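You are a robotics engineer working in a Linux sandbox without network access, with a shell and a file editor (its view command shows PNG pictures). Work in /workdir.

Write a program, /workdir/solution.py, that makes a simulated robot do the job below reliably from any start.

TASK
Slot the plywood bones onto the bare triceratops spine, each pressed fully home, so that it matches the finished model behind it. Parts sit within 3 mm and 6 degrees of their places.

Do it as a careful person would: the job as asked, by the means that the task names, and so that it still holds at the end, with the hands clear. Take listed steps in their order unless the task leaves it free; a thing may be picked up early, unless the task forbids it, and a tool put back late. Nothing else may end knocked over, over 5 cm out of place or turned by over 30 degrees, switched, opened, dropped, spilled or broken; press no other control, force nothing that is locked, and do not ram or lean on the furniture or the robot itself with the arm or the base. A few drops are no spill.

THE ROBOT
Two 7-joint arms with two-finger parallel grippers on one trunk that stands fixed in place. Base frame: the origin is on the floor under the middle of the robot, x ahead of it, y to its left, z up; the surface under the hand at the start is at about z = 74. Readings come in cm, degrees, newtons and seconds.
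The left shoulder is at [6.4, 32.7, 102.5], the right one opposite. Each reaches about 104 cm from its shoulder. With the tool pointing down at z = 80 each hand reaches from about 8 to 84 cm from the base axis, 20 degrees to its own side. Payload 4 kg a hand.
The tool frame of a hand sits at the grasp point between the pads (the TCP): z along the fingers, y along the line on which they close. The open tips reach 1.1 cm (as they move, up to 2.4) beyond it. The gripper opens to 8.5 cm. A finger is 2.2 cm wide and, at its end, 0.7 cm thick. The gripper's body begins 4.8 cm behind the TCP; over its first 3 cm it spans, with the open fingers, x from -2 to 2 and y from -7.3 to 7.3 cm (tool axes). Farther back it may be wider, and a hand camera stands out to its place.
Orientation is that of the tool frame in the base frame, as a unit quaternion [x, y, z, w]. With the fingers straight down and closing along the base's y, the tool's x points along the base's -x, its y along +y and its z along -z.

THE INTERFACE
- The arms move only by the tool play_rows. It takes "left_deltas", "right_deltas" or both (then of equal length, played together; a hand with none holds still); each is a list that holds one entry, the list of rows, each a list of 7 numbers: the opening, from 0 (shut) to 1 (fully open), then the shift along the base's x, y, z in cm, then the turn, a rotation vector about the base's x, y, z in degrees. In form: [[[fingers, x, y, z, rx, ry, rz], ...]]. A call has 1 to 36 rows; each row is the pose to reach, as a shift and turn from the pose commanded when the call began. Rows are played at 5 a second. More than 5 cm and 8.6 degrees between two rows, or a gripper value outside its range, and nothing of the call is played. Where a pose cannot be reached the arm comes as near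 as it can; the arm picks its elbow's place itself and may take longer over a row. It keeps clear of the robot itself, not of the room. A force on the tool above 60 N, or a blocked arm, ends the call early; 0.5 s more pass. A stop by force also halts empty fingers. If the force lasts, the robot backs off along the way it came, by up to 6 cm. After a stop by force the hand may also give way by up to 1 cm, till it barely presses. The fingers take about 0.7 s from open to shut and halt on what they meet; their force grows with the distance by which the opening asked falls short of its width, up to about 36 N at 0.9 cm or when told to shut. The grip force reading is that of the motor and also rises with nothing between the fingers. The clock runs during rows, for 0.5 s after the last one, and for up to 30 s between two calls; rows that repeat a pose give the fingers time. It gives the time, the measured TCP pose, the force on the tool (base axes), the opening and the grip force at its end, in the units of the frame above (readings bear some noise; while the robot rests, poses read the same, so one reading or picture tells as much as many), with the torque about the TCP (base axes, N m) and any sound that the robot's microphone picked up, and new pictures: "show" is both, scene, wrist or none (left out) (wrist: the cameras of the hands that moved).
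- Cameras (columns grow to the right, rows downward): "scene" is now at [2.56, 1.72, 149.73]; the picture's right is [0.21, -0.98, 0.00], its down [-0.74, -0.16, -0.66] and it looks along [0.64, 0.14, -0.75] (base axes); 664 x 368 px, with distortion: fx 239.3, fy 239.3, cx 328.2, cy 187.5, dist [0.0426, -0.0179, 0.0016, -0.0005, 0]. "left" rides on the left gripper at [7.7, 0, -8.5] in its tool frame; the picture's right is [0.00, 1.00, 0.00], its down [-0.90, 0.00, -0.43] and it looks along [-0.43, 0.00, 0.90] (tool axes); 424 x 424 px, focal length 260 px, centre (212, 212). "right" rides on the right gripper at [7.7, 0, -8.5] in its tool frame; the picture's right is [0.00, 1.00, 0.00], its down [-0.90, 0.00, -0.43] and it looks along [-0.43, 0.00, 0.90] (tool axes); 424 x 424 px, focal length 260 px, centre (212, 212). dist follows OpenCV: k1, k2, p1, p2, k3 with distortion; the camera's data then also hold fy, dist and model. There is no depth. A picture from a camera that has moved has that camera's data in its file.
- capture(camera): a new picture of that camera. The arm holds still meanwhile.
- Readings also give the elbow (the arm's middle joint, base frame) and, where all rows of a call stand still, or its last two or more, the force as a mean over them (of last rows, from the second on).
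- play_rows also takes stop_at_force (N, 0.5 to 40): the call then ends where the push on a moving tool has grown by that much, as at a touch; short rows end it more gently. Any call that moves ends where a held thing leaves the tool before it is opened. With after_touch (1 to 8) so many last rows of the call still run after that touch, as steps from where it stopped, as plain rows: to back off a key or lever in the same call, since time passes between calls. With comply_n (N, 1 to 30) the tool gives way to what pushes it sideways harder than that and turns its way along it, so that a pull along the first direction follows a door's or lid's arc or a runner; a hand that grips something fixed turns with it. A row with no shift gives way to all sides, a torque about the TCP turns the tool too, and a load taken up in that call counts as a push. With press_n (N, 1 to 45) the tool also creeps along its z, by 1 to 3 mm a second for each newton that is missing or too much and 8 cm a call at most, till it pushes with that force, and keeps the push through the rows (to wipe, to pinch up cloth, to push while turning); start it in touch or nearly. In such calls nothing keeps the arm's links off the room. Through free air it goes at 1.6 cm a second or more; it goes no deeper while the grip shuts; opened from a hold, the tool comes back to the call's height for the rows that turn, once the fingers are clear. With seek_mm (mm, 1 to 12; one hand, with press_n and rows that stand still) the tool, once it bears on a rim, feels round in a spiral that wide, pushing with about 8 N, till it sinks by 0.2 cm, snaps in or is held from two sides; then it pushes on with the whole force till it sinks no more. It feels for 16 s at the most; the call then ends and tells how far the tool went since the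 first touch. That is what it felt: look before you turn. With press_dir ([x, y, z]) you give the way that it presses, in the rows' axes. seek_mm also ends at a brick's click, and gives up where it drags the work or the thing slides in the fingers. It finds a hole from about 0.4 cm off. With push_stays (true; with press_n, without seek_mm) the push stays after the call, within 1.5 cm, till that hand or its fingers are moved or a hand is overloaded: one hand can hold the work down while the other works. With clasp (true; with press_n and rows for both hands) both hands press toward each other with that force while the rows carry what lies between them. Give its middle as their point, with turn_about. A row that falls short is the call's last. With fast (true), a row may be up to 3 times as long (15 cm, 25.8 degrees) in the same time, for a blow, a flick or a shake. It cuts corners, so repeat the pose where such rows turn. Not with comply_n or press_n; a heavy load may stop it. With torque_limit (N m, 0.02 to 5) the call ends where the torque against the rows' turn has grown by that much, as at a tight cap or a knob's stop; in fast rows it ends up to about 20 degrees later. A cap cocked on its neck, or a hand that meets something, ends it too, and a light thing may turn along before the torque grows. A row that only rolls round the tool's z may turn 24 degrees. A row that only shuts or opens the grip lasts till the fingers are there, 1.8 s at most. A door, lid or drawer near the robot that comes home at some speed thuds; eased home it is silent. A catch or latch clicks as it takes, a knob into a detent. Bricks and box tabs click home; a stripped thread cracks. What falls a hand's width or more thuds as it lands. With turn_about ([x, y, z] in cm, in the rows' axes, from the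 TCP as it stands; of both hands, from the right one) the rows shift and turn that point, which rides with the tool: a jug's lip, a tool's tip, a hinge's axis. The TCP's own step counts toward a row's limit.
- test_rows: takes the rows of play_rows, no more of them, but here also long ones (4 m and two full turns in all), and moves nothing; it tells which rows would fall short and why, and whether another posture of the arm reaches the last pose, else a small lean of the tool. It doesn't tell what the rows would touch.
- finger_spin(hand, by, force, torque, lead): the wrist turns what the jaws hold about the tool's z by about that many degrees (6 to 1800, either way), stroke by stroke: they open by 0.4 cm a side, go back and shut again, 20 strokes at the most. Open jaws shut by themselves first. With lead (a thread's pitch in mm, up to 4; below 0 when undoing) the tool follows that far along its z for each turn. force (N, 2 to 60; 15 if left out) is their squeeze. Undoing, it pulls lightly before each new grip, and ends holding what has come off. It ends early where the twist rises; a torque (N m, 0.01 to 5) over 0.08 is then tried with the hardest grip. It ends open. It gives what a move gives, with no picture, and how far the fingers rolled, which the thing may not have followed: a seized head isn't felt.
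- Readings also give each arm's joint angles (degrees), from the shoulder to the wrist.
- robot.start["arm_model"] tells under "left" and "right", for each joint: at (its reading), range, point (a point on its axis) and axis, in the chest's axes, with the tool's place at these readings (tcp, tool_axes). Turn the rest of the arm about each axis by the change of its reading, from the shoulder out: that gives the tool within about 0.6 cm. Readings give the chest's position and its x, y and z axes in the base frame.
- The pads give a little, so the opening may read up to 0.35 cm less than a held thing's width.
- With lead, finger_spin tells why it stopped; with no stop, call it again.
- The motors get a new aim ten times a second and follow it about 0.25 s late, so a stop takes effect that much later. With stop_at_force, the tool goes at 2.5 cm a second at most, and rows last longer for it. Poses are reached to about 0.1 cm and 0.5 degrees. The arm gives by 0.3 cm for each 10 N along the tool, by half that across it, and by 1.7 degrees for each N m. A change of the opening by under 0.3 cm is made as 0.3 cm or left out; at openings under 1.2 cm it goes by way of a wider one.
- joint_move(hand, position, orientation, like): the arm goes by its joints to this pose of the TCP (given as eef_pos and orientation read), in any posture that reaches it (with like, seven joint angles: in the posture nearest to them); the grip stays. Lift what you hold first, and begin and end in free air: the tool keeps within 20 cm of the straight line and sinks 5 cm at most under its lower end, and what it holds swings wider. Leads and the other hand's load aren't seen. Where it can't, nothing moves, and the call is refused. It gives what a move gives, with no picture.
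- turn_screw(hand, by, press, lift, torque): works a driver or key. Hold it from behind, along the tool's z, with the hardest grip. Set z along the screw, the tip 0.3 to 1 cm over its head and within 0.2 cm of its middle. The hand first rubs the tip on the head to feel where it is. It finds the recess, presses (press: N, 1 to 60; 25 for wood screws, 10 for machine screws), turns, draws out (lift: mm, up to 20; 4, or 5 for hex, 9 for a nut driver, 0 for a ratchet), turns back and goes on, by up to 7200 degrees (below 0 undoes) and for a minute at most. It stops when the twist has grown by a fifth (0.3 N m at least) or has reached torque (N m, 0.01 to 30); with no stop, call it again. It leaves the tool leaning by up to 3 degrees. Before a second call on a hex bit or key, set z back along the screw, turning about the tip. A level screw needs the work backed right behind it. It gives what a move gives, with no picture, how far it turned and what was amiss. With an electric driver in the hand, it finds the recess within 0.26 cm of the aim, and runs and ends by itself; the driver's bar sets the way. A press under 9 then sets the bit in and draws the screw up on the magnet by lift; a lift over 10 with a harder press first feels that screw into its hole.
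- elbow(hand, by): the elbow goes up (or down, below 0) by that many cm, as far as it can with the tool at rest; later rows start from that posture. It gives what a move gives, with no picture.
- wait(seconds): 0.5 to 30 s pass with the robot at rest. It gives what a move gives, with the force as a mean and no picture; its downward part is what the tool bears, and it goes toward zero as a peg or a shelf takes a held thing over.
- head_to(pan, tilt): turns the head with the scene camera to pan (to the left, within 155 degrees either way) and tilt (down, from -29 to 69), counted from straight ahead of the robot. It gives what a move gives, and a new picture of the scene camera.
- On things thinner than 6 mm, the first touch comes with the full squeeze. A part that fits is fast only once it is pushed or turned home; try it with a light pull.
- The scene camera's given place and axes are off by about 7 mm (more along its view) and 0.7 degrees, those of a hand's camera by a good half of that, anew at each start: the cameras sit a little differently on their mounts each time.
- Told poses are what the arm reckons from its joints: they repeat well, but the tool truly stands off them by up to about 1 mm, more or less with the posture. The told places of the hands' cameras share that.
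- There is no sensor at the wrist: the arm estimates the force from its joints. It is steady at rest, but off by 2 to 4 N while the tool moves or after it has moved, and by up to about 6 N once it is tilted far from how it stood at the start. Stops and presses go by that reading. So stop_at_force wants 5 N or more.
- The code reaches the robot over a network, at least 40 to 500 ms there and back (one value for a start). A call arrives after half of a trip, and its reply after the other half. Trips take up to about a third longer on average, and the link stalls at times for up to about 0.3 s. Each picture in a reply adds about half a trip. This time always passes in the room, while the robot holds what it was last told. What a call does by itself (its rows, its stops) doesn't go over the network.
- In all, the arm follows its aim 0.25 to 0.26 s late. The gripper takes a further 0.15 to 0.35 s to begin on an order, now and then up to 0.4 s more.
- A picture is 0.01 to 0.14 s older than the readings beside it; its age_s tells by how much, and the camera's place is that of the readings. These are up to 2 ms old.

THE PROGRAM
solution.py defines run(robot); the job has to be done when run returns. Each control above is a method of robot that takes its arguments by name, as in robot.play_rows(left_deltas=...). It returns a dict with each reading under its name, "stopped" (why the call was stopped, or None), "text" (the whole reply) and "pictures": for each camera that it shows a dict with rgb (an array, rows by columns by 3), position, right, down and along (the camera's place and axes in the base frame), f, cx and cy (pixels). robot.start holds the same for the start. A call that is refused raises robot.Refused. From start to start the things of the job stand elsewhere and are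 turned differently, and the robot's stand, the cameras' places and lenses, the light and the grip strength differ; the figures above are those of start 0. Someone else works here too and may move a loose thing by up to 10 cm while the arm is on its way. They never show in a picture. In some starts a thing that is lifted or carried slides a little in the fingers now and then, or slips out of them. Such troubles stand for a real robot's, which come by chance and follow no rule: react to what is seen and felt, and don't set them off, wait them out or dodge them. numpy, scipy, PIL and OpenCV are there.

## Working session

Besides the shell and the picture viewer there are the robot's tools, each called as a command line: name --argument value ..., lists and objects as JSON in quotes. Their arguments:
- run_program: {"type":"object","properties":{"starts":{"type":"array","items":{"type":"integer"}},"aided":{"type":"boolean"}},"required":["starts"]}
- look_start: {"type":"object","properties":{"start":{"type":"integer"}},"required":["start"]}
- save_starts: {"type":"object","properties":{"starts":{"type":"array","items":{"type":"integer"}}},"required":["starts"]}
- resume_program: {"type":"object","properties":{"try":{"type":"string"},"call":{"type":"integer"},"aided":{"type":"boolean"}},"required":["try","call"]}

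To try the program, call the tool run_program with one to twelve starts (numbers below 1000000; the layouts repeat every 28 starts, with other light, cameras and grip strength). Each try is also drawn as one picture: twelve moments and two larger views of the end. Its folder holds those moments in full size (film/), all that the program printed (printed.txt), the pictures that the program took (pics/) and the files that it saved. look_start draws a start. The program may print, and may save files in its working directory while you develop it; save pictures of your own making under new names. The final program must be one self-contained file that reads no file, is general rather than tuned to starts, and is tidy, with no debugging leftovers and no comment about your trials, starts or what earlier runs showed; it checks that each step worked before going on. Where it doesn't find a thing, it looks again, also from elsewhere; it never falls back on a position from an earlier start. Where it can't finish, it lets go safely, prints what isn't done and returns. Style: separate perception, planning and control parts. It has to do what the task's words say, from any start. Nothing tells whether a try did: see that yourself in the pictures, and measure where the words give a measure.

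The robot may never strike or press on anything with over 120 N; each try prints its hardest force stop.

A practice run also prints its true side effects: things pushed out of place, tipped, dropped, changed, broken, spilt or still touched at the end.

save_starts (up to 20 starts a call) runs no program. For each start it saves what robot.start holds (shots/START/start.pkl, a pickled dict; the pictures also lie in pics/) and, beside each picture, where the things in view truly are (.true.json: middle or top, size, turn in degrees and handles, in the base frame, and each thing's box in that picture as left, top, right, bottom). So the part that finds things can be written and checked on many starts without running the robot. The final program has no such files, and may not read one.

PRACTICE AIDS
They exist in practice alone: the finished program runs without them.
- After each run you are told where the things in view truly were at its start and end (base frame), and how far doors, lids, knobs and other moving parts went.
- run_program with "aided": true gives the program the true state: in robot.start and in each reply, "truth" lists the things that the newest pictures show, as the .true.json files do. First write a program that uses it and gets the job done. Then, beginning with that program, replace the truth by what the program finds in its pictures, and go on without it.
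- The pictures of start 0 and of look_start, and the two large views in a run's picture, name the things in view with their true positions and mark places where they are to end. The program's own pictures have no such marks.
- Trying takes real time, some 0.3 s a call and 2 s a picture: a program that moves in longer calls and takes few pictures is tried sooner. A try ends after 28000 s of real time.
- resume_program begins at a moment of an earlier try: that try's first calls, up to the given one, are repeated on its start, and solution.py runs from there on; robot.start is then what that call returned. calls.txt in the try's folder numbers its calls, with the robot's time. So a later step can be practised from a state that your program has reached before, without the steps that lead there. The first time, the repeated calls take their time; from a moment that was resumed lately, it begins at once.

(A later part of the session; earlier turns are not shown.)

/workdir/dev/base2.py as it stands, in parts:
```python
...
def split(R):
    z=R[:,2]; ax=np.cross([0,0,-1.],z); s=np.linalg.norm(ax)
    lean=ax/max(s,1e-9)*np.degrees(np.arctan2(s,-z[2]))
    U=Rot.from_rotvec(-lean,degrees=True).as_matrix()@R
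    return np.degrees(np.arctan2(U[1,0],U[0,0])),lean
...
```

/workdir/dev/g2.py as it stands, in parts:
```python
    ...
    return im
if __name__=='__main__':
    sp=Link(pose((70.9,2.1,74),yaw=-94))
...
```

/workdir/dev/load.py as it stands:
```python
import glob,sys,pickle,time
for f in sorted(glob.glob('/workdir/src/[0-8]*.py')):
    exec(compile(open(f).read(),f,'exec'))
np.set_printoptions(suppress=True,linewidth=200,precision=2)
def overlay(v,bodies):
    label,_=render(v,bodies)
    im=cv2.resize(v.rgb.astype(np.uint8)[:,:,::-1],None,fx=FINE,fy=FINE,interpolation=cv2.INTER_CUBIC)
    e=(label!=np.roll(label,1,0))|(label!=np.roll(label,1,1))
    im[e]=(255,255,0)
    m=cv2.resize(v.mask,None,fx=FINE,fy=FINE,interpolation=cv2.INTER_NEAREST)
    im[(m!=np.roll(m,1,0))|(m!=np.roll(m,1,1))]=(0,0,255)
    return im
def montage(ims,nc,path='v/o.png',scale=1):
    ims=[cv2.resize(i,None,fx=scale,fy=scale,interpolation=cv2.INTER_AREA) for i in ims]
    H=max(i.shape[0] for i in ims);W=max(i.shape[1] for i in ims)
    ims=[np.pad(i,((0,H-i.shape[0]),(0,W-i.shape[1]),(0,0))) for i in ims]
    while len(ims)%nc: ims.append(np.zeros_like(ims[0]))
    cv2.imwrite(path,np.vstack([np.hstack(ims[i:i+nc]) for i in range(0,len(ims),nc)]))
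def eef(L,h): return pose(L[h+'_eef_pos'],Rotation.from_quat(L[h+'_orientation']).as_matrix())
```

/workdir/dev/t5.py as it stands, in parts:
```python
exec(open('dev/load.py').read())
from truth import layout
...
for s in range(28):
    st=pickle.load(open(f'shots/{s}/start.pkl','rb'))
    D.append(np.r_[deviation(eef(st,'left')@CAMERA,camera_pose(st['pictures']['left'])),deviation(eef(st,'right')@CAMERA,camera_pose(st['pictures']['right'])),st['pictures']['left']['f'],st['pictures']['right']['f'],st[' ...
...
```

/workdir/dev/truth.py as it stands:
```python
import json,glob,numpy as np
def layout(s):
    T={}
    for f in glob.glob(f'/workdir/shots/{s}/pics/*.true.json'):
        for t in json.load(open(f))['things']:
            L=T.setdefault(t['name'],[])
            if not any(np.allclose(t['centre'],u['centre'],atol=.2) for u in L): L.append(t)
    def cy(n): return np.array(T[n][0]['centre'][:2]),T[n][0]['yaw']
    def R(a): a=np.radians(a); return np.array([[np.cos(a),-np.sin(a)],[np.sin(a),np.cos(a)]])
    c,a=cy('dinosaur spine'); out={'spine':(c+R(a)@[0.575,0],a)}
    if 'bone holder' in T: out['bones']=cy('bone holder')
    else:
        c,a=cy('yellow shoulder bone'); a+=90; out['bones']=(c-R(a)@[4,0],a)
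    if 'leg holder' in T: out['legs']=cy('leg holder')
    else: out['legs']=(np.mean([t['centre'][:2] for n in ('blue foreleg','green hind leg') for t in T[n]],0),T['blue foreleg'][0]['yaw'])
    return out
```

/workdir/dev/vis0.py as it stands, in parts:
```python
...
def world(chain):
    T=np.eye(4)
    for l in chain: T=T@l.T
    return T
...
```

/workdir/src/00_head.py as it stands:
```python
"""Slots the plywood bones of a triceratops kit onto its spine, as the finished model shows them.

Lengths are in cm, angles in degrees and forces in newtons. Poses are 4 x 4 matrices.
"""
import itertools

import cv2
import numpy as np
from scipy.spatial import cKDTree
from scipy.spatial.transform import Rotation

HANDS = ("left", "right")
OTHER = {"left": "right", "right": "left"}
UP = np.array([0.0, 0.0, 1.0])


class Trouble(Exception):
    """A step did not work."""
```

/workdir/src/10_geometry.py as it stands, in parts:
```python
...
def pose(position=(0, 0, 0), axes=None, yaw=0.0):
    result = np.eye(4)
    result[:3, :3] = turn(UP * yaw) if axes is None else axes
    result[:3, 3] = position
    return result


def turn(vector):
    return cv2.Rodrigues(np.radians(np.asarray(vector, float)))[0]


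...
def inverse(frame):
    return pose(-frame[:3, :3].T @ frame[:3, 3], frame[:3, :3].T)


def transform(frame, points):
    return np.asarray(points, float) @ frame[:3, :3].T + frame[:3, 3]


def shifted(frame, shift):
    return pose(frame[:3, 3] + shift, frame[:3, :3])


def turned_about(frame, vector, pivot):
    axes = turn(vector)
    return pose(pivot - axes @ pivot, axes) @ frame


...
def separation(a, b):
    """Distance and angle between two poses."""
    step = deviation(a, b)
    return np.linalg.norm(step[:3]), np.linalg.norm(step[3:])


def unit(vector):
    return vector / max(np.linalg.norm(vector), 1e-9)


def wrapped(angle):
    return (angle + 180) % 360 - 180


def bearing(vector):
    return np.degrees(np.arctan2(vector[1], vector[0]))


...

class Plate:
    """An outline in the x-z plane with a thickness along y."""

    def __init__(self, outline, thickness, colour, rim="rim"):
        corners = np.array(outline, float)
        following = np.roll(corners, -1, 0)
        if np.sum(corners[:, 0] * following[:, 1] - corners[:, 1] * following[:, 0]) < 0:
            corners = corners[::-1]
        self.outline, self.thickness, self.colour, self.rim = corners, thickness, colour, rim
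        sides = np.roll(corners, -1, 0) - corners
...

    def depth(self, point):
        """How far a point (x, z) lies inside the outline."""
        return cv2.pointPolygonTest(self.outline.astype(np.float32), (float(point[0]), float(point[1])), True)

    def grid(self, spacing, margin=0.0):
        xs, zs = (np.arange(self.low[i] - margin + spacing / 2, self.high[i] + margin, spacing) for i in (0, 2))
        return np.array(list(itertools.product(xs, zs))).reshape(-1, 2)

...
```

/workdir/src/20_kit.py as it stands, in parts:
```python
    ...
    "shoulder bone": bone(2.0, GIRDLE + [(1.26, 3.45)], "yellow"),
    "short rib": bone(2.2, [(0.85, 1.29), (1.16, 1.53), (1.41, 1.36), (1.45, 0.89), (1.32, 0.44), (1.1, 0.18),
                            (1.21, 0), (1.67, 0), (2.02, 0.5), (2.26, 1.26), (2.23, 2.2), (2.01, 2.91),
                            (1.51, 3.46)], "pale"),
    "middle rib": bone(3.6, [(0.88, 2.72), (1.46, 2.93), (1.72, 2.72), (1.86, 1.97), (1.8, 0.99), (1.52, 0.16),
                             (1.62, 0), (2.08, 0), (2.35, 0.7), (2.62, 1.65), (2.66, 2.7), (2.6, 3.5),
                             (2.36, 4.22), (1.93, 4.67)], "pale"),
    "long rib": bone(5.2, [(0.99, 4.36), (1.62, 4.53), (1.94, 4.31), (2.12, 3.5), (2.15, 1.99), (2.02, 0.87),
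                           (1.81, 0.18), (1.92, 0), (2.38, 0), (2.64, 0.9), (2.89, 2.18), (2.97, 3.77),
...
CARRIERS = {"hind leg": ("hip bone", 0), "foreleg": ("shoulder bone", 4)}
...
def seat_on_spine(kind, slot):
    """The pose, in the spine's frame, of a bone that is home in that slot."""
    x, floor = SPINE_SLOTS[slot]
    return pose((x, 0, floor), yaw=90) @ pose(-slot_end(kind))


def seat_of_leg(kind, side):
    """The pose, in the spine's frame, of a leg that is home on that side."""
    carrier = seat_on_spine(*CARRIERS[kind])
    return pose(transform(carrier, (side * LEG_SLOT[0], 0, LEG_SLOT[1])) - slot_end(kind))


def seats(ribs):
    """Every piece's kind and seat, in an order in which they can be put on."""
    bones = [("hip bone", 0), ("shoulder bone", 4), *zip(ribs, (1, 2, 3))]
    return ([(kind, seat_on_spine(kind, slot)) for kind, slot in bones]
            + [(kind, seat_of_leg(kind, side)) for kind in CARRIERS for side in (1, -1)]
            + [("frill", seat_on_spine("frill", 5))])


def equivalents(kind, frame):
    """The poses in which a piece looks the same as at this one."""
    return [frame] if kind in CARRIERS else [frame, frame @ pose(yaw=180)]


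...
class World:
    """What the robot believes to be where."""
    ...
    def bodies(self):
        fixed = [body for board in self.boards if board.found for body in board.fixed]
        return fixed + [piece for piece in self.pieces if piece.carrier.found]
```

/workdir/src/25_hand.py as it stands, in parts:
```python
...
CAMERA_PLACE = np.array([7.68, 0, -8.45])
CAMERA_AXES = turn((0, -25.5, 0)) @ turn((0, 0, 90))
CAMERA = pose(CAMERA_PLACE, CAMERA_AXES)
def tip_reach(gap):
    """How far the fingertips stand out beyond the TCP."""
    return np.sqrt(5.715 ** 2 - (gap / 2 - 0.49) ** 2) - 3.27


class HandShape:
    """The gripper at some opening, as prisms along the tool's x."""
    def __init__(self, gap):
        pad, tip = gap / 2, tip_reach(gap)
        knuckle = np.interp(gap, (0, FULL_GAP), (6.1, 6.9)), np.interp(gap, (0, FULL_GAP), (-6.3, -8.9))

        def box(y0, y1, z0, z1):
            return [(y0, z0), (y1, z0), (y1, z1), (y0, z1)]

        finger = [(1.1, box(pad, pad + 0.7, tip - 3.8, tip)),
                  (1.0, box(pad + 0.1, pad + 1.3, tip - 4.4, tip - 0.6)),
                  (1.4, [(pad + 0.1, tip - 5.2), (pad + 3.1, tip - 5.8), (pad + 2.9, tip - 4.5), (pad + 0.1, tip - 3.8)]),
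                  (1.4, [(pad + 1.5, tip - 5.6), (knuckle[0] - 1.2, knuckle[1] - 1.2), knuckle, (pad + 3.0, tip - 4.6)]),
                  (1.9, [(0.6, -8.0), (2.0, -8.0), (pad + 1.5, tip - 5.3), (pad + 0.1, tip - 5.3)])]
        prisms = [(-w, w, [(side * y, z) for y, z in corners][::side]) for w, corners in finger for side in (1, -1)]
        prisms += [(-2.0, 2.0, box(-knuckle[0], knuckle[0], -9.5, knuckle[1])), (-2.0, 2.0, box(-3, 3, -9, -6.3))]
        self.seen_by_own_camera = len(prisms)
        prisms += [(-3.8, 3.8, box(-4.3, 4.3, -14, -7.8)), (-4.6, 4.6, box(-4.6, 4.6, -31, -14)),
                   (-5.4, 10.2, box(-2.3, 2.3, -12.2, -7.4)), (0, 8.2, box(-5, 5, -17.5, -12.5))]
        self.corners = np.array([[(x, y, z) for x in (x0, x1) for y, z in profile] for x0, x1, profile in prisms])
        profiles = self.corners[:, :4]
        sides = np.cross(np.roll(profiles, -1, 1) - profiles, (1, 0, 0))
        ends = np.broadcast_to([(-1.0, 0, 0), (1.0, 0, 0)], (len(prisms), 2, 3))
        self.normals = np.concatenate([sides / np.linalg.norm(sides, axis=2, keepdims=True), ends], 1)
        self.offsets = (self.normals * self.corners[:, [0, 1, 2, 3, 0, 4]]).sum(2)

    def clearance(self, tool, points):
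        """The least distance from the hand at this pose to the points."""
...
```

View /workdir/v/o.png

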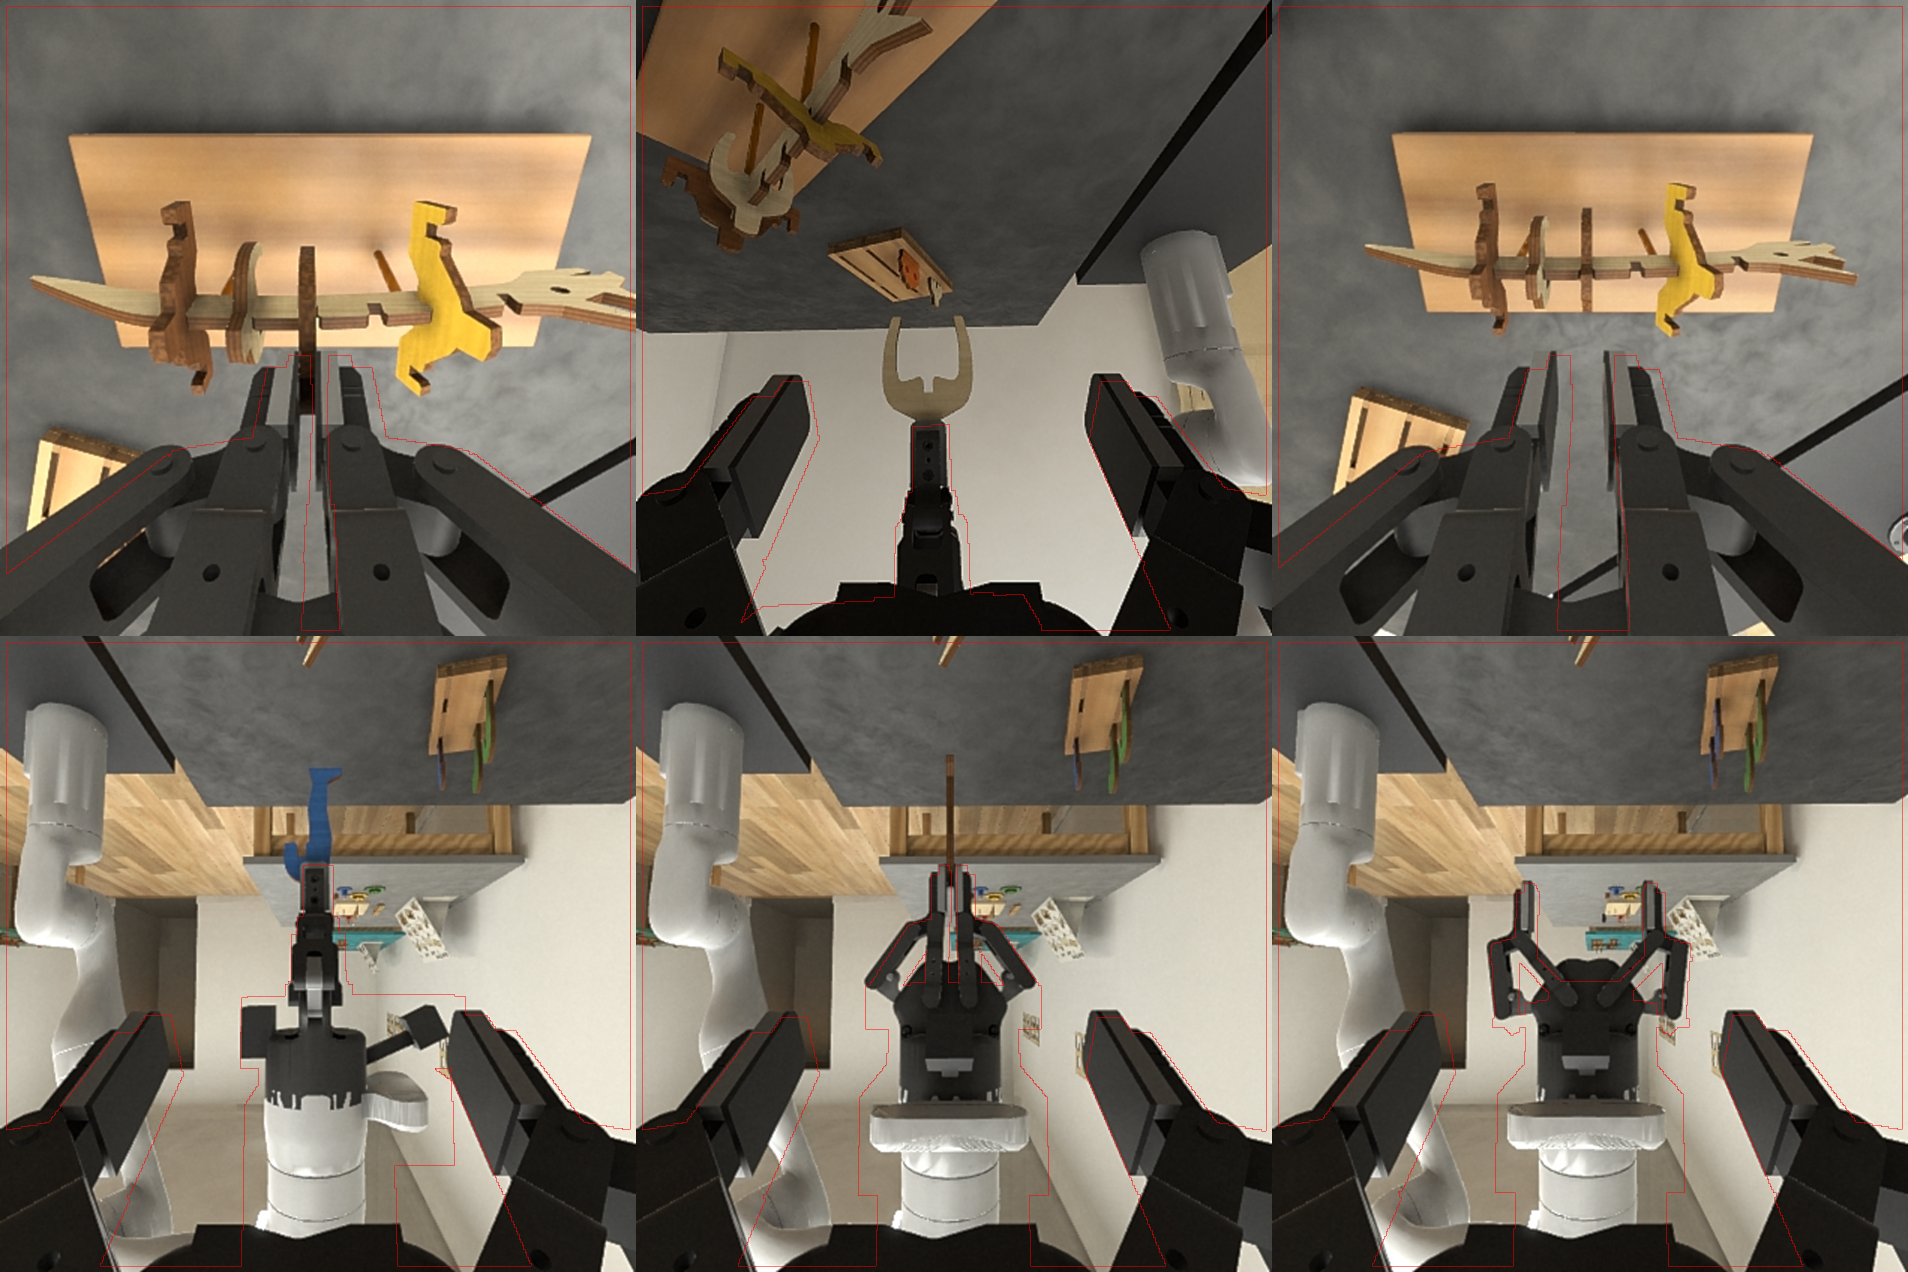

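```bash
cd /workdir/src
sed -i 's/CAMERA_AXES = turn((0, -25.5, 0))/CAMERA_AXES = turn((0, -25.47, 0))/' 25_hand.py
python3 - <<'EOF'
s=open('25_hand.py').read()
s=s.replace("(-2.0, 2.0, box(-3, 3, -9, -6.3))]","(-2.0, 2.0, box(-3.2, 3.2, -9, -5.7))]")
open('25_hand.py','w').write(s)
EOF
cat > 40_planning.py <<'EOF'
# ======================================================================================
# Planning: postures, paths, viewpoints and grasps
# ======================================================================================

POINTING_DOWN = np.diag([1.0, -1.0, -1.0])
CEILING = TABLE_HEIGHT + 17.5
PICK_GAP, RELEASE_GAP = 2.0, 1.5
LOW_HOVER = JOINT_OVERLAP + 0.5


def tool_axes(yaw, lean=(0, 0, 0)):
    return turn(lean) @ turn(UP * yaw) @ POINTING_DOWN


def yaw_and_lean(tool):
    along = tool[:3, 2]
    axis = np.cross(-UP, along)
    lean = unit(axis) * np.degrees(np.arctan2(np.linalg.norm(axis), -along[2]))
    return bearing(turn(-lean) @ tool[:3, 0]), lean


def signed_angle(a, b, axis):
    return np.degrees(np.arctan2(np.cross(a, b) @ axis, a @ b))


class ArmModel:
    """An arm with its elbow up, for judging which tool poses suit it."""

    def __init__(self, start, hand):
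        model = start["arm_model"][hand]
        points = np.array(model["point"] + [model["tcp"]], float)
        self.upper, self.fore, self.hand = np.linalg.norm(np.diff(points[[1, 3, 5, 7]], axis=0), axis=1)
        self.shoulder = np.array(start["chest position"]) + (*points[0, :2], points[1, 2])
        self.reach = self.upper + self.fore - 0.6

    def wrist(self, tool):
        return tool[:3, 3] - self.hand * tool[:3, 2]

    def stretch(self, tool):
        return np.linalg.norm(self.wrist(tool) - self.shoulder)

    def heading(self, point):
        return bearing(point - self.shoulder)

    def elbow(self, tool):
        line = self.wrist(tool) - self.shoulder
        span = min(np.linalg.norm(line), self.reach)
        along, line = (span ** 2 + self.upper ** 2 - self.fore ** 2) / (2 * span), unit(line)
        return self.shoulder + along * line + np.sqrt(max(self.upper ** 2 - along ** 2, 0)) * unit(UP - line[2] * line)

    def wrist_angles(self, tool):
        """The forearm's twist, the wrist's bend and the hand's roll."""
        wrist = self.wrist(tool)
        forearm = unit(wrist - self.elbow(tool))
        hinge = unit(np.cross(forearm, tool[:3, 2]))
        return (signed_angle(unit(np.cross(UP, wrist - self.shoulder)), hinge, forearm),
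                signed_angle(forearm, tool[:3, 2], hinge), signed_angle(-hinge, tool[:3, 1], tool[:3, 2]))

    def strain(self, tool):
        """0 for an easy pose, more toward the arm's limits, and infinite beyond them."""
        stretch = self.stretch(tool)
        if not 31 < stretch <= self.reach or np.linalg.norm(self.wrist(tool)[:2]) < 29:
            return np.inf
        twist, bend, roll = np.abs(self.wrist_angles(tool))
        if twist > 100 or not 12 < bend < 112 or roll > 152:
            return np.inf
        excess = [(stretch - self.reach + 4) / 4, (38 - stretch) / 7, (twist - 60) / 40, (30 - bend) / 18,
                  (bend - 100) / 12, (roll - 95) / 57]
        return float(np.sum(np.maximum(excess, 0) ** 2))

    def eased(self, tool, pivot, slack=0.0):
        """The pose, leaned about a pivot as little as brings it within reach."""
        axis = unit(np.cross(self.wrist(tool) - pivot, self.shoulder - self.wrist(tool)))
        for angle in np.arange(0, 45, 0.5):
            leaned = turned_about(tool, axis * angle, pivot)
            if self.stretch(leaned) <= self.reach - slack:
                break
        return leaned

    def spheres(self, tool):
        """The arm and hand as centres and radii."""
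        elbow, wrist = self.elbow(tool), self.wrist(tool)
        hand = transform(tool, [(0, 0, -24), (0, 0, -17), (5, 0, -15), (0, 0, -9), (7.5, 0, -10), (0, 3.5, -5),
                                (0, -3.5, -5), (0, 0, 0)])
        centres = np.vstack([np.linspace(self.shoulder, elbow, 7), np.linspace(elbow, wrist, 6), hand])
        return centres, np.r_[[6.5] * 7, [5.5] * 6, 5, 5, 5, 6, 3.5, 3.5, 3.5, 4]


def sphere_gap(first, second):
    distances = np.linalg.norm(first[0][:, None] - second[0], axis=2)
    return (distances - first[1][:, None] - second[1]).min()


def cloud(bodies):
    return np.vstack([transform(body.pose, body.plate.cloud) for body in bodies] + [np.zeros((0, 3))])


def line_path(model, start, goal, pivot):
    """Closely spaced poses from start to goal, turning the way that the wrist can.

    pivot is a point of the tool; the tool leans about it where the arm would not reach.
    """
    (yaw, lean), (last_yaw, last_lean) = yaw_and_lean(start), yaw_and_lean(goal)
    first, last = transform(start, pivot), transform(goal, pivot)
    slack = min(model.reach - max(model.stretch(start), model.stretch(goal)), 1.0)
    options = []
    for swing in wrapped(last_yaw - yaw) * np.ones(2) - (0, np.copysign(360, wrapped(last_yaw - yaw))):
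        count = int(max(np.linalg.norm(last - first) / 0.8, np.hypot(swing, np.linalg.norm(last_lean - lean)) / 1.8)) + 1
        path = []
        for share in np.arange(1, count + 1) / count:
            point = first + share * (last - first)
            axes = tool_axes(yaw + share * swing, lean + share * (last_lean - lean))
            path.append(model.eased(pose(point - axes @ pivot, axes), point, min(slack, 1.0) - 0.01))
        rolls = np.unwrap([model.wrist_angles(tool)[2] for tool in [start] + path[::-5][::-1]], period=360)
        options.append((np.abs(rolls).max(), path))
        if options[0][0] < 165:
            break
    return min(options, key=lambda option: option[0])[1]


def thinned(start, path, stride):
    """As few of the poses as leave no step longer than the stride or wider than a row allows."""
    kept = [start]
    for tool, following in zip(path, path[1:] + [None]):
        if following is None or np.any(np.array(separation(kept[-1], following)) > (stride, 7.5)):
            kept.append(tool)
    return kept[1:]


def viewpoints(model, target, distances, preference):
    """Tool poses whose camera looks at the target, the best first.

    preference(direction, tool) rates a direction of view; less is better.
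    """
    leans = [np.zeros(3)] + [angle * turn(UP * side)[0] for angle in (12, 24, 34, 44) for side in range(0, 360, 30)]
    rated = []
    for yaw, lean in itertools.product(range(0, 360, 15), leans):
        axes = tool_axes(yaw, lean)
        direction = axes @ CAMERA_AXES[:, 2]
        for rank, distance in enumerate(distances):
            tool = pose(target - distance * direction - axes @ CAMERA_PLACE, axes)
            cost = preference(direction, tool)
            if cost < np.inf:
                rated.append((cost + model.strain(tool) + 0.3 * rank + np.linalg.norm(lean) / 200, tool))
    return [tool for cost, tool in sorted(rated, key=lambda entry: entry[0]) if cost < np.inf]


def facing(normal, elevation):
    """Prefers views of a face with that normal from about that many degrees above."""
    def preference(direction, _):
        squareness, steepness = abs(unit(direction[:2]) @ normal[:2]), np.degrees(np.arcsin(-direction[2]))
        if squareness < 0.55 or abs(steepness - elevation) > 16:
            return np.inf
        return 5 * (1 - min(squareness, 0.92)) ** 2 + ((steepness - elevation) / 16) ** 2
    return preference


def from_above(model, roll):
    """Prefers steep views with the hand rolled by that much."""
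    def preference(direction, tool):
        return np.inf if direction[2] > -0.7 else ((model.wrist_angles(tool)[2] - roll) / 25) ** 2
    return preference


def pad_area(plate, tool):
    """How much of the plate lies between the pads, with the tool's pose given in the plate's frame."""
    local = transform(inverse(tool), plate.dots)
    beyond = local[:, 2] - tip_reach(PLY)
    return np.sum((np.abs(local[:, 0]) < 1.1) & (beyond < 0) & (beyond > -3.8)) * DOT_SPACING ** 2


def face_grasps(kind, tilt, camera_side):
    """Tool poses, in a piece's frame, that pinch its faces from above; the firmest first."""
    plate = SHAPES[kind]
    axes = turn((0, tilt, 0)) @ tool_axes(90 - 90 * camera_side)
    if kind in CARRIERS:
        x, z = SLOT_ENDS[kind]
        tips = [np.array([x - np.sign(x) * aside, 0, z + above])
                for aside in (1.65, 1.9, 2.2, 2.5) for above in (-0.9, -0.4, 0.1, 0.6)]
    else:
        depths = (1.8, 1.3, 0.8) if kind == "frill" else (0.9, 0.7, 0.5, 0.3)
        tips = [UP * (plate.high[2] - 0.8) + depth * axes[:, 2] for depth in depths]
    tools = [pose(tip - tip_reach(PLY) * axes[:, 2], axes) for tip in tips]
    areas = [pad_area(plate, tool) for tool in tools]
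    return [tools[i] for i in np.argsort(areas)[::-1] if areas[i] > 1.2]


class Transfer:
    """A way to take a piece to its seat: which arm, the tool in the piece's frame, and the seat."""

    def __init__(self, arm, grasp, seat, cost):
        self.arm, self.grasp, self.seat, self.cost = arm, grasp, seat, cost


def work_strain(model, tool, rise):
    """The strain of working at a pose and straight above it."""
    return max(model.strain(tool), model.strain(shifted(tool, UP * rise)))


def plan_transfer(world, arms, piece, seat):
    """The easiest way to take a piece from where it stands to its seat, or None."""
    around = cloud([body for body in world.bodies() if body is not piece])
    picking, releasing = HandShape(PICK_GAP), HandShape(RELEASE_GAP)
    options = []
    for arm, tilt, side, end in itertools.product(arms, range(-45, 46, 5), (1, -1), equivalents(piece.kind, seat)):
        grasps = face_grasps(piece.kind, tilt, side)
        if grasps:
            cost = (work_strain(arm.model, piece.pose @ grasps[0], HOLDER_DEPTH + 0.4)
                    + work_strain(arm.model, world.spine.link.pose @ end @ grasps[0], LOW_HOVER)
                    + (tilt / 22) ** 2 + abs(tilt) / 60 + 0.3 * (tilt * side > 0))
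            if cost < np.inf:
                options.append((cost, arm, grasps, end))
    for cost, arm, grasps, end in sorted(options, key=lambda option: option[0]):
        for grasp in grasps:
            pick, place = piece.pose @ grasp, world.spine.link.pose @ end @ grasp
            if (work_strain(arm.model, pick, HOLDER_DEPTH + 0.4) + work_strain(arm.model, place, LOW_HOVER) < np.inf
                    and releasing.clearance(place, around) > 0.22 and picking.clearance(pick, around) > 0.3):
                return Transfer(arm, grasp, end, cost)
    return None
EOF
python3 - <<'EOF'
s=open('10_geometry.py').read()
s=s.replace('''class Plate:
    """An outline''','''DOT_SPACING = 0.15


class Plate:
    """An outline''')
s=s.replace('''    def depth(self, point):''','''    @functools.cached_property
    def dots(self):
        """A fine grid over the plate's middle plane."""
        return np.insert(np.array([p for p in self.grid(DOT_SPACING) if self.depth(p) > 0]), 1, 0, 1)

    def depth(self, point):''')
open('10_geometry.py','w').write(s)
s=open('00_head.py').read()
s=s.replace("import itertools\n","import functools\nimport itertools\n")
open('00_head.py','w').write(s)
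EOF
cd /workdir; cat > dev/t6.py <<'EOF'
exec(open('dev/load.py').read())
from truth import layout
class A: pass
def mk(s):
    st=pickle.load(open(f'shots/{s}/start.pkl','rb')); L=layout(s); w=World()
    for b,n in zip(w.boards,('bones','legs','spine')): b.link.pose=pose((*L[n][0],74),yaw=L[n][1]); b.found=True
    w.model.link.pose=pose((L['spine'][0][0]+30,L['spine'][0][1],83),yaw=-115); w.model.found=True
    arms=[]
    for h in HANDS: a=A(); a.hand=h; a.model=ArmModel(st,h); arms.append(a)
    return w,arms
if __name__=='__main__':
  for s in range(28):
    w,arms=mk(s); out=[]; t=time.time()
    for kind,seat in seats(['middle rib','long rib','short rib']):
        opts=[(plan_transfer(w,arms,p,seat),p) for p in w.pieces if p.kind==kind and p.carrier is not w.spine]
        good=[o for o in opts if o[0]]
        if not good: out.append('  ---NONE--- '); opts[0][1].put(w.spine,seat); continue
        T,p=min(good,key=lambda o:o[0].cost)
        out.append(f"{T.arm.hand[0]}{np.degrees(np.arccos(-T.grasp[2,2])):3.0f} {T.cost:3.1f} {pad_area(p.plate,T.grasp):3.1f}|")
        p.put(w.spine,T.seat)
    print(f'{s:2d}',*out,round(time.time()-t,1))
  print(arms[0].model.__dict__)
EOF
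python3 dev/t6.py
```

```text
 0 l 10 0.7 2.5| l  0 0.0 2.4| l  5 0.3 2.4| l  0 0.1 2.5| l  0 0.0 2.0|   ---NONE---    ---NONE---  r  5 0.1 3.6| r  5 0.3 3.6| l  0 0.0 4.8| 3.3
 1 l  0 0.0 2.4| l  0 0.1 2.4| l  0 0.0 2.3| l  0 0.0 2.5| l  0 0.0 2.0| r  0 0.0 4.8| r  0 0.1 4.8| r  0 0.0 2.6| r  0 0.0 2.6| r  0 0.1 4.8| 1.3
 2 l 10 0.4 2.5| l  0 0.0 2.4| l  5 0.1 2.4| l  0 0.0 2.5| l  0 0.0 2.0| r  0 0.0 4.8| r  5 0.1 4.4| r  0 0.0 2.6| r  0 0.0 2.6| l  0 0.0 4.8| 1.3
 3 l  0 0.0 2.4| l 15 0.9 2.1| l  0 0.0 2.3| l  0 0.1 2.5| l  5 0.4 2.1| r  0 0.0 4.8| r  0 0.0 4.8| r  0 0.0 2.6| r  0 0.0 2.6| r 10 0.4 5.0| 1.3
 4 r  0 0.0 2.4| r  0 0.2 2.4| l 10 0.4 2.4| l 10 0.7 2.5| r 10 0.7 2.1| r  0 0.0 4.8| r  0 0.0 4.8| r  5 0.1 2.0| r  5 0.1 2.0| r 15 1.7 5.0| 1.4
 5 l  0 0.0 2.4| l  0 0.0 2.4| l  0 0.0 2.3| l  0 0.0 2.5| l  0 0.0 2.0| r  0 0.0 4.8| l  0 0.4 4.8| r  0 0.0 2.6| l  0 0.0 2.6| l  0 0.0 4.8| 1.3
 6 l  0 0.0 2.4| l  0 0.0 2.4| l  0 0.0 2.3| l  0 0.0 2.5| l  0 0.0 2.0| r 10 0.8 2.2| r  5 0.3 4.4| r  0 0.1 2.6| r  0 0.2 2.6| l  0 0.0 4.8| 1.4
 7 l  0 0.0 2.4| l  5 0.1 2.1| l  0 0.0 2.3| l  0 0.1 2.5| l  5 0.1 2.1| r  0 0.0 4.8| r  0 0.0 4.8| r  5 0.2 2.0| r 10 0.4 1.4| l  5 0.4 4.9| 1.3
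 8 l  0 0.0 2.4| l  0 0.0 2.4| l  0 0.0 2.3| l  0 0.0 2.5| l  0 0.0 2.0| r  0 0.0 4.8| r  0 0.1 4.8| r  0 0.0 2.6| r  0 0.0 2.6| l  0 0.0 4.8| 1.4
 9 l  5 0.2 2.5| l 15 0.7 2.1| l 10 0.4 2.4| l 10 0.4 2.5| l 10 0.5 2.1| l 30 3.0 4.5| l 45 5.4 4.0| r 15 1.5 3.0| r  0 0.2 2.6| l 15 0.9 5.0| 1.1
10   ---NONE---  l 10 0.4 2.1| l 15 0.8 2.4|   ---NONE---  l 10 0.5 2.1|   ---NONE---  r 15 1.6 2.4| r  0 0.3 2.6| r  0 0.5 2.6| l 10 0.4 5.0| 2.2
11 l  0 0.0 2.4| l  0 0.0 2.4| l  0 0.0 2.3| l  0 0.0 2.5| l  0 0.0 2.0| l 10 0.5 5.5| r 15 1.1 2.4| r  5 0.1 3.6| r  0 0.0 2.6| l  0 0.0 4.8| 1.2
12 l  0 0.0 2.4| l  0 0.0 2.4| l  0 0.0 2.3| l  0 0.0 2.5| l  0 0.0 2.0| r  0 0.0 4.8| r  0 0.0 4.8| r  0 0.0 2.6| r  0 0.0 2.6| l  0 0.0 4.8| 1.3
13 l  0 0.0 2.4| l  5 0.1 2.1| l  0 0.0 2.3| l  0 0.1 2.5| l  5 0.1 2.1| l 15 0.9 5.2| r  5 0.2 4.4| r  0 0.0 2.6| r  0 0.0 2.6| l  5 0.3 5.0| 1.3
14 l  5 0.3 2.5| r 30 2.8 1.9| l 10 0.6 2.4| l 15 1.1 2.5| l 20 1.8 2.2| l 35 4.0 4.3| r  0 0.3 4.8|   ---NONE---  r  0 0.2 2.6| r 25 2.0 5.1| 2.6
15 l  0 0.0 2.4| l 15 0.9 2.1| l  0 0.0 2.3| l  5 0.2 2.4| l 10 0.4 2.1| r  0 0.0 4.8| r  0 0.0 4.8| r  0 0.0 2.6| r  0 0.0 2.6| r 10 0.4 5.0| 1.3
16 r 15 1.1 2.5| l  0 0.0 2.4| r 25 2.1 2.1| l 10 1.4 2.5| l  5 0.3 2.1| r  0 0.0 4.8| r  0 0.1 4.8| r  0 0.1 2.6| r  0 0.2 2.6| l  0 0.0 4.8| 1.3
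17 l  0 0.0 2.4| l  0 0.0 2.4| l  0 0.0 2.3| l  0 0.0 2.5| l  0 0.0 2.0| r  0 0.1 4.8| r  0 0.1 4.8| r  0 0.1 2.6| r  0 0.2 2.6| l  0 0.1 4.8| 1.3
18 l 10 0.6 2.5| l  5 0.1 2.1| l 10 0.4 2.4| l 10 0.4 2.5| l  5 0.2 2.1| r  0 0.0 4.8| r  0 0.0 4.8| r  0 0.0 2.6| r  0 0.0 2.6| r  0 0.0 4.8| 1.3
19 l 10 0.5 2.5| l 10 0.4 2.1| l 10 0.4 2.4| l 10 0.4 2.5| l 10 0.4 2.1| r 15 1.4 2.4| r 15 0.8 2.4| r  0 0.0 2.6| r  0 0.0 2.6| l  5 0.4 4.9| 1.4
20 l  0 0.0 2.4| l  5 0.2 2.1| l  0 0.1 2.3| l  5 0.1 2.4| l  5 0.1 2.1| r 15 1.4 2.4| r 10 0.4 2.2| r  0 0.0 2.6| r  0 0.0 2.6| l 10 0.4 5.0| 1.5
21 l 15 1.1 2.5| l  0 0.0 2.4| l 10 0.4 2.4| l  5 0.7 2.4| l  0 0.0 2.0| r  0 0.0 4.8| r  0 0.0 4.8| r  0 0.1 2.6| r  0 0.3 2.6| l  0 0.0 4.8| 1.2
22 l  0 0.0 2.4| l  0 0.0 2.4| l  0 0.0 2.3| l  0 0.0 2.5| l  0 0.0 2.0| r 10 0.4 2.2| r  5 0.2 4.4| r  0 0.0 2.6| r  0 0.0 2.6| l  0 0.0 4.8| 1.4
23 l 10 0.7 2.5| l  5 0.2 2.1| l 10 0.4 2.4| l 10 0.7 2.5| l  5 0.3 2.1| r  0 0.1 4.8| r  0 1.0 4.8| r 10 0.8 1.4|   ---NONE---  l  5 0.1 4.9| 1.3
24   ---NONE---  l  0 0.0 2.4| l  0 1.0 2.3| l  0 0.1 2.5| l  0 0.0 2.0| r  0 0.0 4.8| r  5 0.2 4.4| r  0 0.0 2.6| r  0 0.0 2.6| l  0 0.0 4.8| 1.3
25 l  0 0.0 2.4| l  0 0.0 2.4| l  0 0.0 2.3| l  0 0.0 2.5| l  0 0.0 2.0| r  0 0.0 4.8| r  0 0.0 4.8| r  0 0.0 2.6| r  0 0.0 2.6| l  0 0.0 4.8| 1.4
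26 l 15 0.9 2.5| l  0 0.1 2.4| l 10 0.6 2.4| l 10 0.4 2.5| l  5 0.2 2.1|   ---NONE---    ---NONE---  r  0 0.1 2.6| r  0 0.2 2.6| l  0 0.0 4.8| 2.2
27 l  0 0.1 2.4| l 10 0.4 2.1| l  5 0.1 2.4| l  5 0.2 2.4| l  5 0.3 2.1| r  0 0.0 4.8| r  0 0.0 4.8| r 15 1.2 1.2|   ---NONE---  l 15 0.8 5.0| 2.4
{'upper': np.float64(42.080976699691746), 'fore': np.float64(31.439966603035696), 'hand': np.float64(30.950032310160836), 'shoulder': array([  6.  ,  33.  , 102.49]), 'reach': np.float64(72.92094330272745)}
```

```bash
cd /workdir/src
python3 - <<'EOF'
s=open('20_kit.py').read()
a=s.index('def seats(ribs)'); b=s.index('def equivalents')
s=s[:a]+'''def seats(ribs):
    """Every piece's kind and seat, in an order that leaves the fingers room."""
    return ([(kind, seat_on_spine(kind, slot)) for kind, slot in CARRIERS.values()]
            + [(kind, seat_of_leg(kind, side)) for kind in CARRIERS for side in (1, -1)]
            + [(kind, seat_on_spine(kind, slot)) for kind, slot in [*zip(ribs, (1, 2, 3)), ("frill", 5)]])


'''+s[b:]
open('20_kit.py','w').write(s)
s=open('40_planning.py').read()
s=s.replace('''        tips = [np.array([x - np.sign(x) * aside, 0, z + above])
                for aside in (1.65, 1.9, 2.2, 2.5) for above in (-0.9, -0.4, 0.1, 0.6)]''','''        tips = [np.array([x + side * aside, 0, z + above])
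                for side in (1, -1) for aside in (1.4, 1.65, 1.9, 2.2, 2.5) for above in (-0.9, -0.4, 0.1, 0.6)]''')
s=s.replace('''def face_grasps(''','''@functools.cache
def face_grasps(''')
open('40_planning.py','w').write(s)
EOF
cd /workdir; python3 dev/t6.py; cat > dev/t7.py <<'EOF'
exec(open('dev/t6.py').read().split("if __name__")[0])
for s,kinds in ((10,['hip bone','long rib']),(24,['hip bone'])):
    w,arms=mk(s)
    for k in kinds:
        p=[p for p in w.pieces if p.kind==k][0]; seat=[T for kk,T in seats(['middle rib','long rib','short rib']) if kk==k][0]
        for a in arms:
            print(s,k,a.hand,[(t,round(min(a.model.stretch(shifted(p.pose@face_grasps(k,tt,1)[0],UP*1.5)) for tt in (t,-t)),1),round(min(a.model.stretch(shifted(w.spine.link.pose@seat@face_grasps(k,tt,1)[0],UP*2.8)) for tt in (t,-t)),1)) for t in (0,10,20,30,40)])
EOF
python3 dev/t7.py | sed 's/np.float64//g'
```

```text
 0 l 10 0.7 2.5| l  0 0.0 2.4|   ---NONE---    ---NONE---  r  5 0.1 3.6| r  5 0.3 3.6| l  5 0.3 2.4| l  0 0.1 2.5| l  0 0.0 2.0| l  0 0.0 4.8| 3.0
 1 l  0 0.0 2.4| l  0 0.1 2.4| r  0 0.0 4.8| r  0 0.1 4.8| r  0 0.0 2.6| r  0 0.0 2.6| l  0 0.0 2.3| l  0 0.0 2.5| l  0 0.0 2.0| r  0 0.1 4.8| 0.9
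 2 l 10 0.4 2.5| l  0 0.0 2.4| r  0 0.0 4.8| r  5 0.1 4.4| r  0 0.0 2.6| r  0 0.0 2.6| l  5 0.1 2.4| l  0 0.0 2.5| l  0 0.0 2.0| l  0 0.0 4.8| 0.9
 3 l  0 0.0 2.4| l 15 0.9 2.1| r  0 0.0 4.8| r  0 0.0 4.8| r  0 0.0 2.6| r  0 0.0 2.6| l  0 0.0 2.3| l  0 0.1 2.5| l  5 0.4 2.1| r 10 0.4 5.0| 0.9
 4 r  0 0.0 2.4| r  0 0.2 2.4| r  0 0.0 4.8| r  0 0.0 4.8| r  5 0.1 2.0| r  5 0.1 2.0| l 10 0.4 2.4| l 10 0.7 2.5| r 10 0.7 2.1| r 15 1.7 5.0| 0.9
 5 l  0 0.0 2.4| l  0 0.0 2.4| r  0 0.0 4.8| l  0 0.4 4.8| r  0 0.0 2.6| l  0 0.0 2.6| l  0 0.0 2.3| l  0 0.0 2.5| l  0 0.0 2.0| l  0 0.0 4.8| 0.9
 6 l  0 0.0 2.4| l  0 0.0 2.4| r 10 0.8 2.2| r  5 0.3 4.4| r  0 0.1 2.6| r  0 0.2 2.6| l  0 0.0 2.3| l  0 0.0 2.5| l  0 0.0 2.0| l  0 0.0 4.8| 1.0
 7 l  0 0.0 2.4| l  5 0.1 2.1| r  0 0.0 4.8| r  0 0.0 4.8| r  5 0.2 2.0| r  5 0.4 2.0| l  0 0.0 2.3| l  0 0.1 2.5| l  5 0.1 2.1| l  5 0.4 4.9| 0.9
 8 l  0 0.0 2.4| l  0 0.0 2.4| r  0 0.0 4.8| r  0 0.1 4.8| r  0 0.0 2.6| r  0 0.0 2.6| l  0 0.0 2.3| l  0 0.0 2.5| l  0 0.0 2.0| l  0 0.0 4.8| 0.9
 9 l  5 0.2 2.5| l 15 0.7 2.1| l 35 3.8 4.3|   ---NONE---  r 15 1.6 3.0| r  0 0.2 2.6| l 10 0.4 2.4| l 10 0.4 2.5| l 10 0.5 2.1| l 15 0.9 5.0| 0.6
10   ---NONE---  l 10 0.4 2.1|   ---NONE---  r 15 1.6 2.4| r  0 0.3 2.6| r  0 0.5 2.6| l 15 0.8 2.4|   ---NONE---  l 10 0.5 2.1| l 10 0.4 5.0| 1.6
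11 l  0 0.0 2.4| l  0 0.0 2.4| l 10 0.5 5.5| r 15 1.1 2.4| l  5 0.1 2.0| r  0 0.0 2.6| l  0 0.0 2.3| l  0 0.0 2.5| l  0 0.0 2.0| l  0 0.0 4.8| 0.8
12 l  0 0.0 2.4| l  0 0.0 2.4| r  0 0.0 4.8| r  0 0.0 4.8| r  0 0.0 2.6| r  0 0.0 2.6| l  0 0.0 2.3| l  0 0.0 2.5| l  0 0.0 2.0| l  0 0.0 4.8| 1.0
13 l  0 0.0 2.4| l  5 0.1 2.1| l 15 0.9 5.2| r  5 0.2 4.4| r  0 0.0 2.6| r  0 0.0 2.6| l  0 0.0 2.3| l  0 0.1 2.5| l  5 0.1 2.1| l  5 0.3 5.0| 0.8
14 l  5 0.3 2.5| r 30 2.8 1.9| l 40 4.9 4.7| r  0 0.3 4.8|   ---NONE---  r  0 0.2 2.6| l 10 0.6 2.4| l 15 1.1 2.5| l 20 1.8 2.2| r 25 2.0 5.1| 2.0
15 l  0 0.0 2.4| l 15 0.9 2.1| r  0 0.0 4.8| r  0 0.0 4.8| r  0 0.0 2.6| r  0 0.0 2.6| l  0 0.0 2.3| l  5 0.2 2.4| l 10 0.4 2.1| r 10 0.4 5.0| 0.8
16 r 15 1.1 2.5| l  0 0.0 2.4| r  0 0.1 4.8| r  0 0.1 4.8| r  0 0.1 2.6| r  0 0.2 2.6| r 25 2.1 2.1| l 10 1.4 2.5| l  5 0.3 2.1| l  0 0.0 4.8| 0.8
17 l  0 0.0 2.4| l  0 0.0 2.4| r  0 0.1 4.8| r  0 0.1 4.8| r  0 0.1 2.6| r  0 0.3 2.6| l  0 0.0 2.3| l  0 0.0 2.5| l  0 0.0 2.0| l  0 0.1 4.8| 0.9
18 l 10 0.6 2.5| l  5 0.1 2.1| r  0 0.0 4.8| r  0 0.0 4.8| r  0 0.0 2.6| r  0 0.0 2.6| l 10 0.4 2.4| l 10 0.4 2.5| l  5 0.2 2.1| r  0 0.0 4.8| 0.8
19 l 10 0.5 2.5| l 10 0.4 2.1| r 15 1.4 2.4| r 15 0.8 2.4| r  0 0.0 2.6| r  0 0.0 2.6| l 10 0.4 2.4| l 10 0.4 2.5| l 10 0.4 2.1| l  5 0.4 4.9| 0.9
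20 l  0 0.0 2.4| l  5 0.2 2.1| r 15 1.4 2.4| r 10 0.4 2.2| r  0 0.0 2.6| r  0 0.0 2.6| l  0 0.1 2.3| l  5 0.1 2.4| l  5 0.1 2.1| l 10 0.4 5.0| 1.0
21 l 15 1.1 2.5| l  0 0.0 2.4| r  0 0.0 4.8| r  0 0.0 4.8| r  0 0.1 2.6| r  0 0.3 2.6| l 10 0.4 2.4| l  5 0.7 2.4| l  0 0.0 2.0| l  0 0.0 4.8| 0.8
22 l  0 0.0 2.4| l  0 0.0 2.4| r 10 0.4 2.2| r  5 0.1 4.4| r  0 0.0 2.6| r  0 0.0 2.6| l  0 0.0 2.3| l  0 0.0 2.5| l  0 0.0 2.0| l  0 0.0 4.8| 1.0
23 l 10 0.7 2.5| l  5 0.2 2.1| r  0 0.1 4.8| r  0 1.0 4.8| r 10 0.8 1.4|   ---NONE---  l 10 0.4 2.4| l 10 0.7 2.5| l  5 0.3 2.1| l  5 0.1 4.9| 0.9
24   ---NONE---  l  0 0.0 2.4| r  0 0.0 4.8| r  5 0.2 4.4| r  0 0.0 2.6| r  0 0.0 2.6| l  0 1.0 2.3| l  0 0.1 2.5| l  0 0.0 2.0| l  0 0.0 4.8| 0.8
25 l  0 0.0 2.4| l  0 0.0 2.4| r  0 0.0 4.8| r  0 0.0 4.8| r  0 0.0 2.6| r  0 0.0 2.6| l  0 0.0 2.3| l  0 0.0 2.5| l  0 0.0 2.0| l  0 0.0 4.8| 0.9
26 l 15 0.9 2.5| l  0 0.1 2.4|   ---NONE---    ---NONE---  r  0 0.1 2.6| r  0 0.2 2.6| l 10 0.6 2.4| l 10 0.4 2.5| l  5 0.2 2.1| l  0 0.0 4.8| 1.3
27 l  0 0.1 2.4| l 10 0.4 2.1| r  0 0.0 4.8| r  0 0.0 4.8| r 15 1.2 1.2|   ---NONE---  l  5 0.1 2.4| l  5 0.2 2.4| l  5 0.3 2.1| l 15 0.8 5.0| 1.9
{'upper': np.float64(42.080976699691746), 'fore': np.float64(31.439966603035696), 'hand': np.float64(30.950032310160836), 'shoulder': array([  6.  ,  33.  , 102.49]), 'reach': np.float64(72.92094330272745)}
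10 hip bone left [(0, (74.0), (78.0)), (10, (73.4), (72.8)), (20, (73.2), (67.6)), (30, (73.2), (62.5)), (40, (73.6), (57.7))]
10 hip bone right [(0, (94.5), (80.1)), (10, (91.2), (78.5)), (20, (88.1), (77.1)), (30, (85.3), (75.9)), (40, (83.1), (74.9))]
10 long rib left [(0, (74.0), (76.3)), (10, (74.1), (71.0)), (20, (74.4), (65.6)), (30, (75.0), (60.3)), (40, (75.8), (55.3))]
10 long rib right [(0, (100.9), (75.0)), (10, (97.2), (73.3)), (20, (93.7), (71.8)), (30, (90.5), (70.5)), (40, (87.7), (69.4))]
24 hip bone left [(0, (56.8), (75.5)), (10, (53.1), (75.3)), (20, (49.7), (75.3)), (30, (46.7), (75.4)), (40, (44.4), (75.7))]
24 hip bone right [(0, (79.4), (68.6)), (10, (78.3), (63.9)), (20, (77.5), (59.1)), (30, (77.0), (54.5)), (40, (76.9), (50.2))]
```

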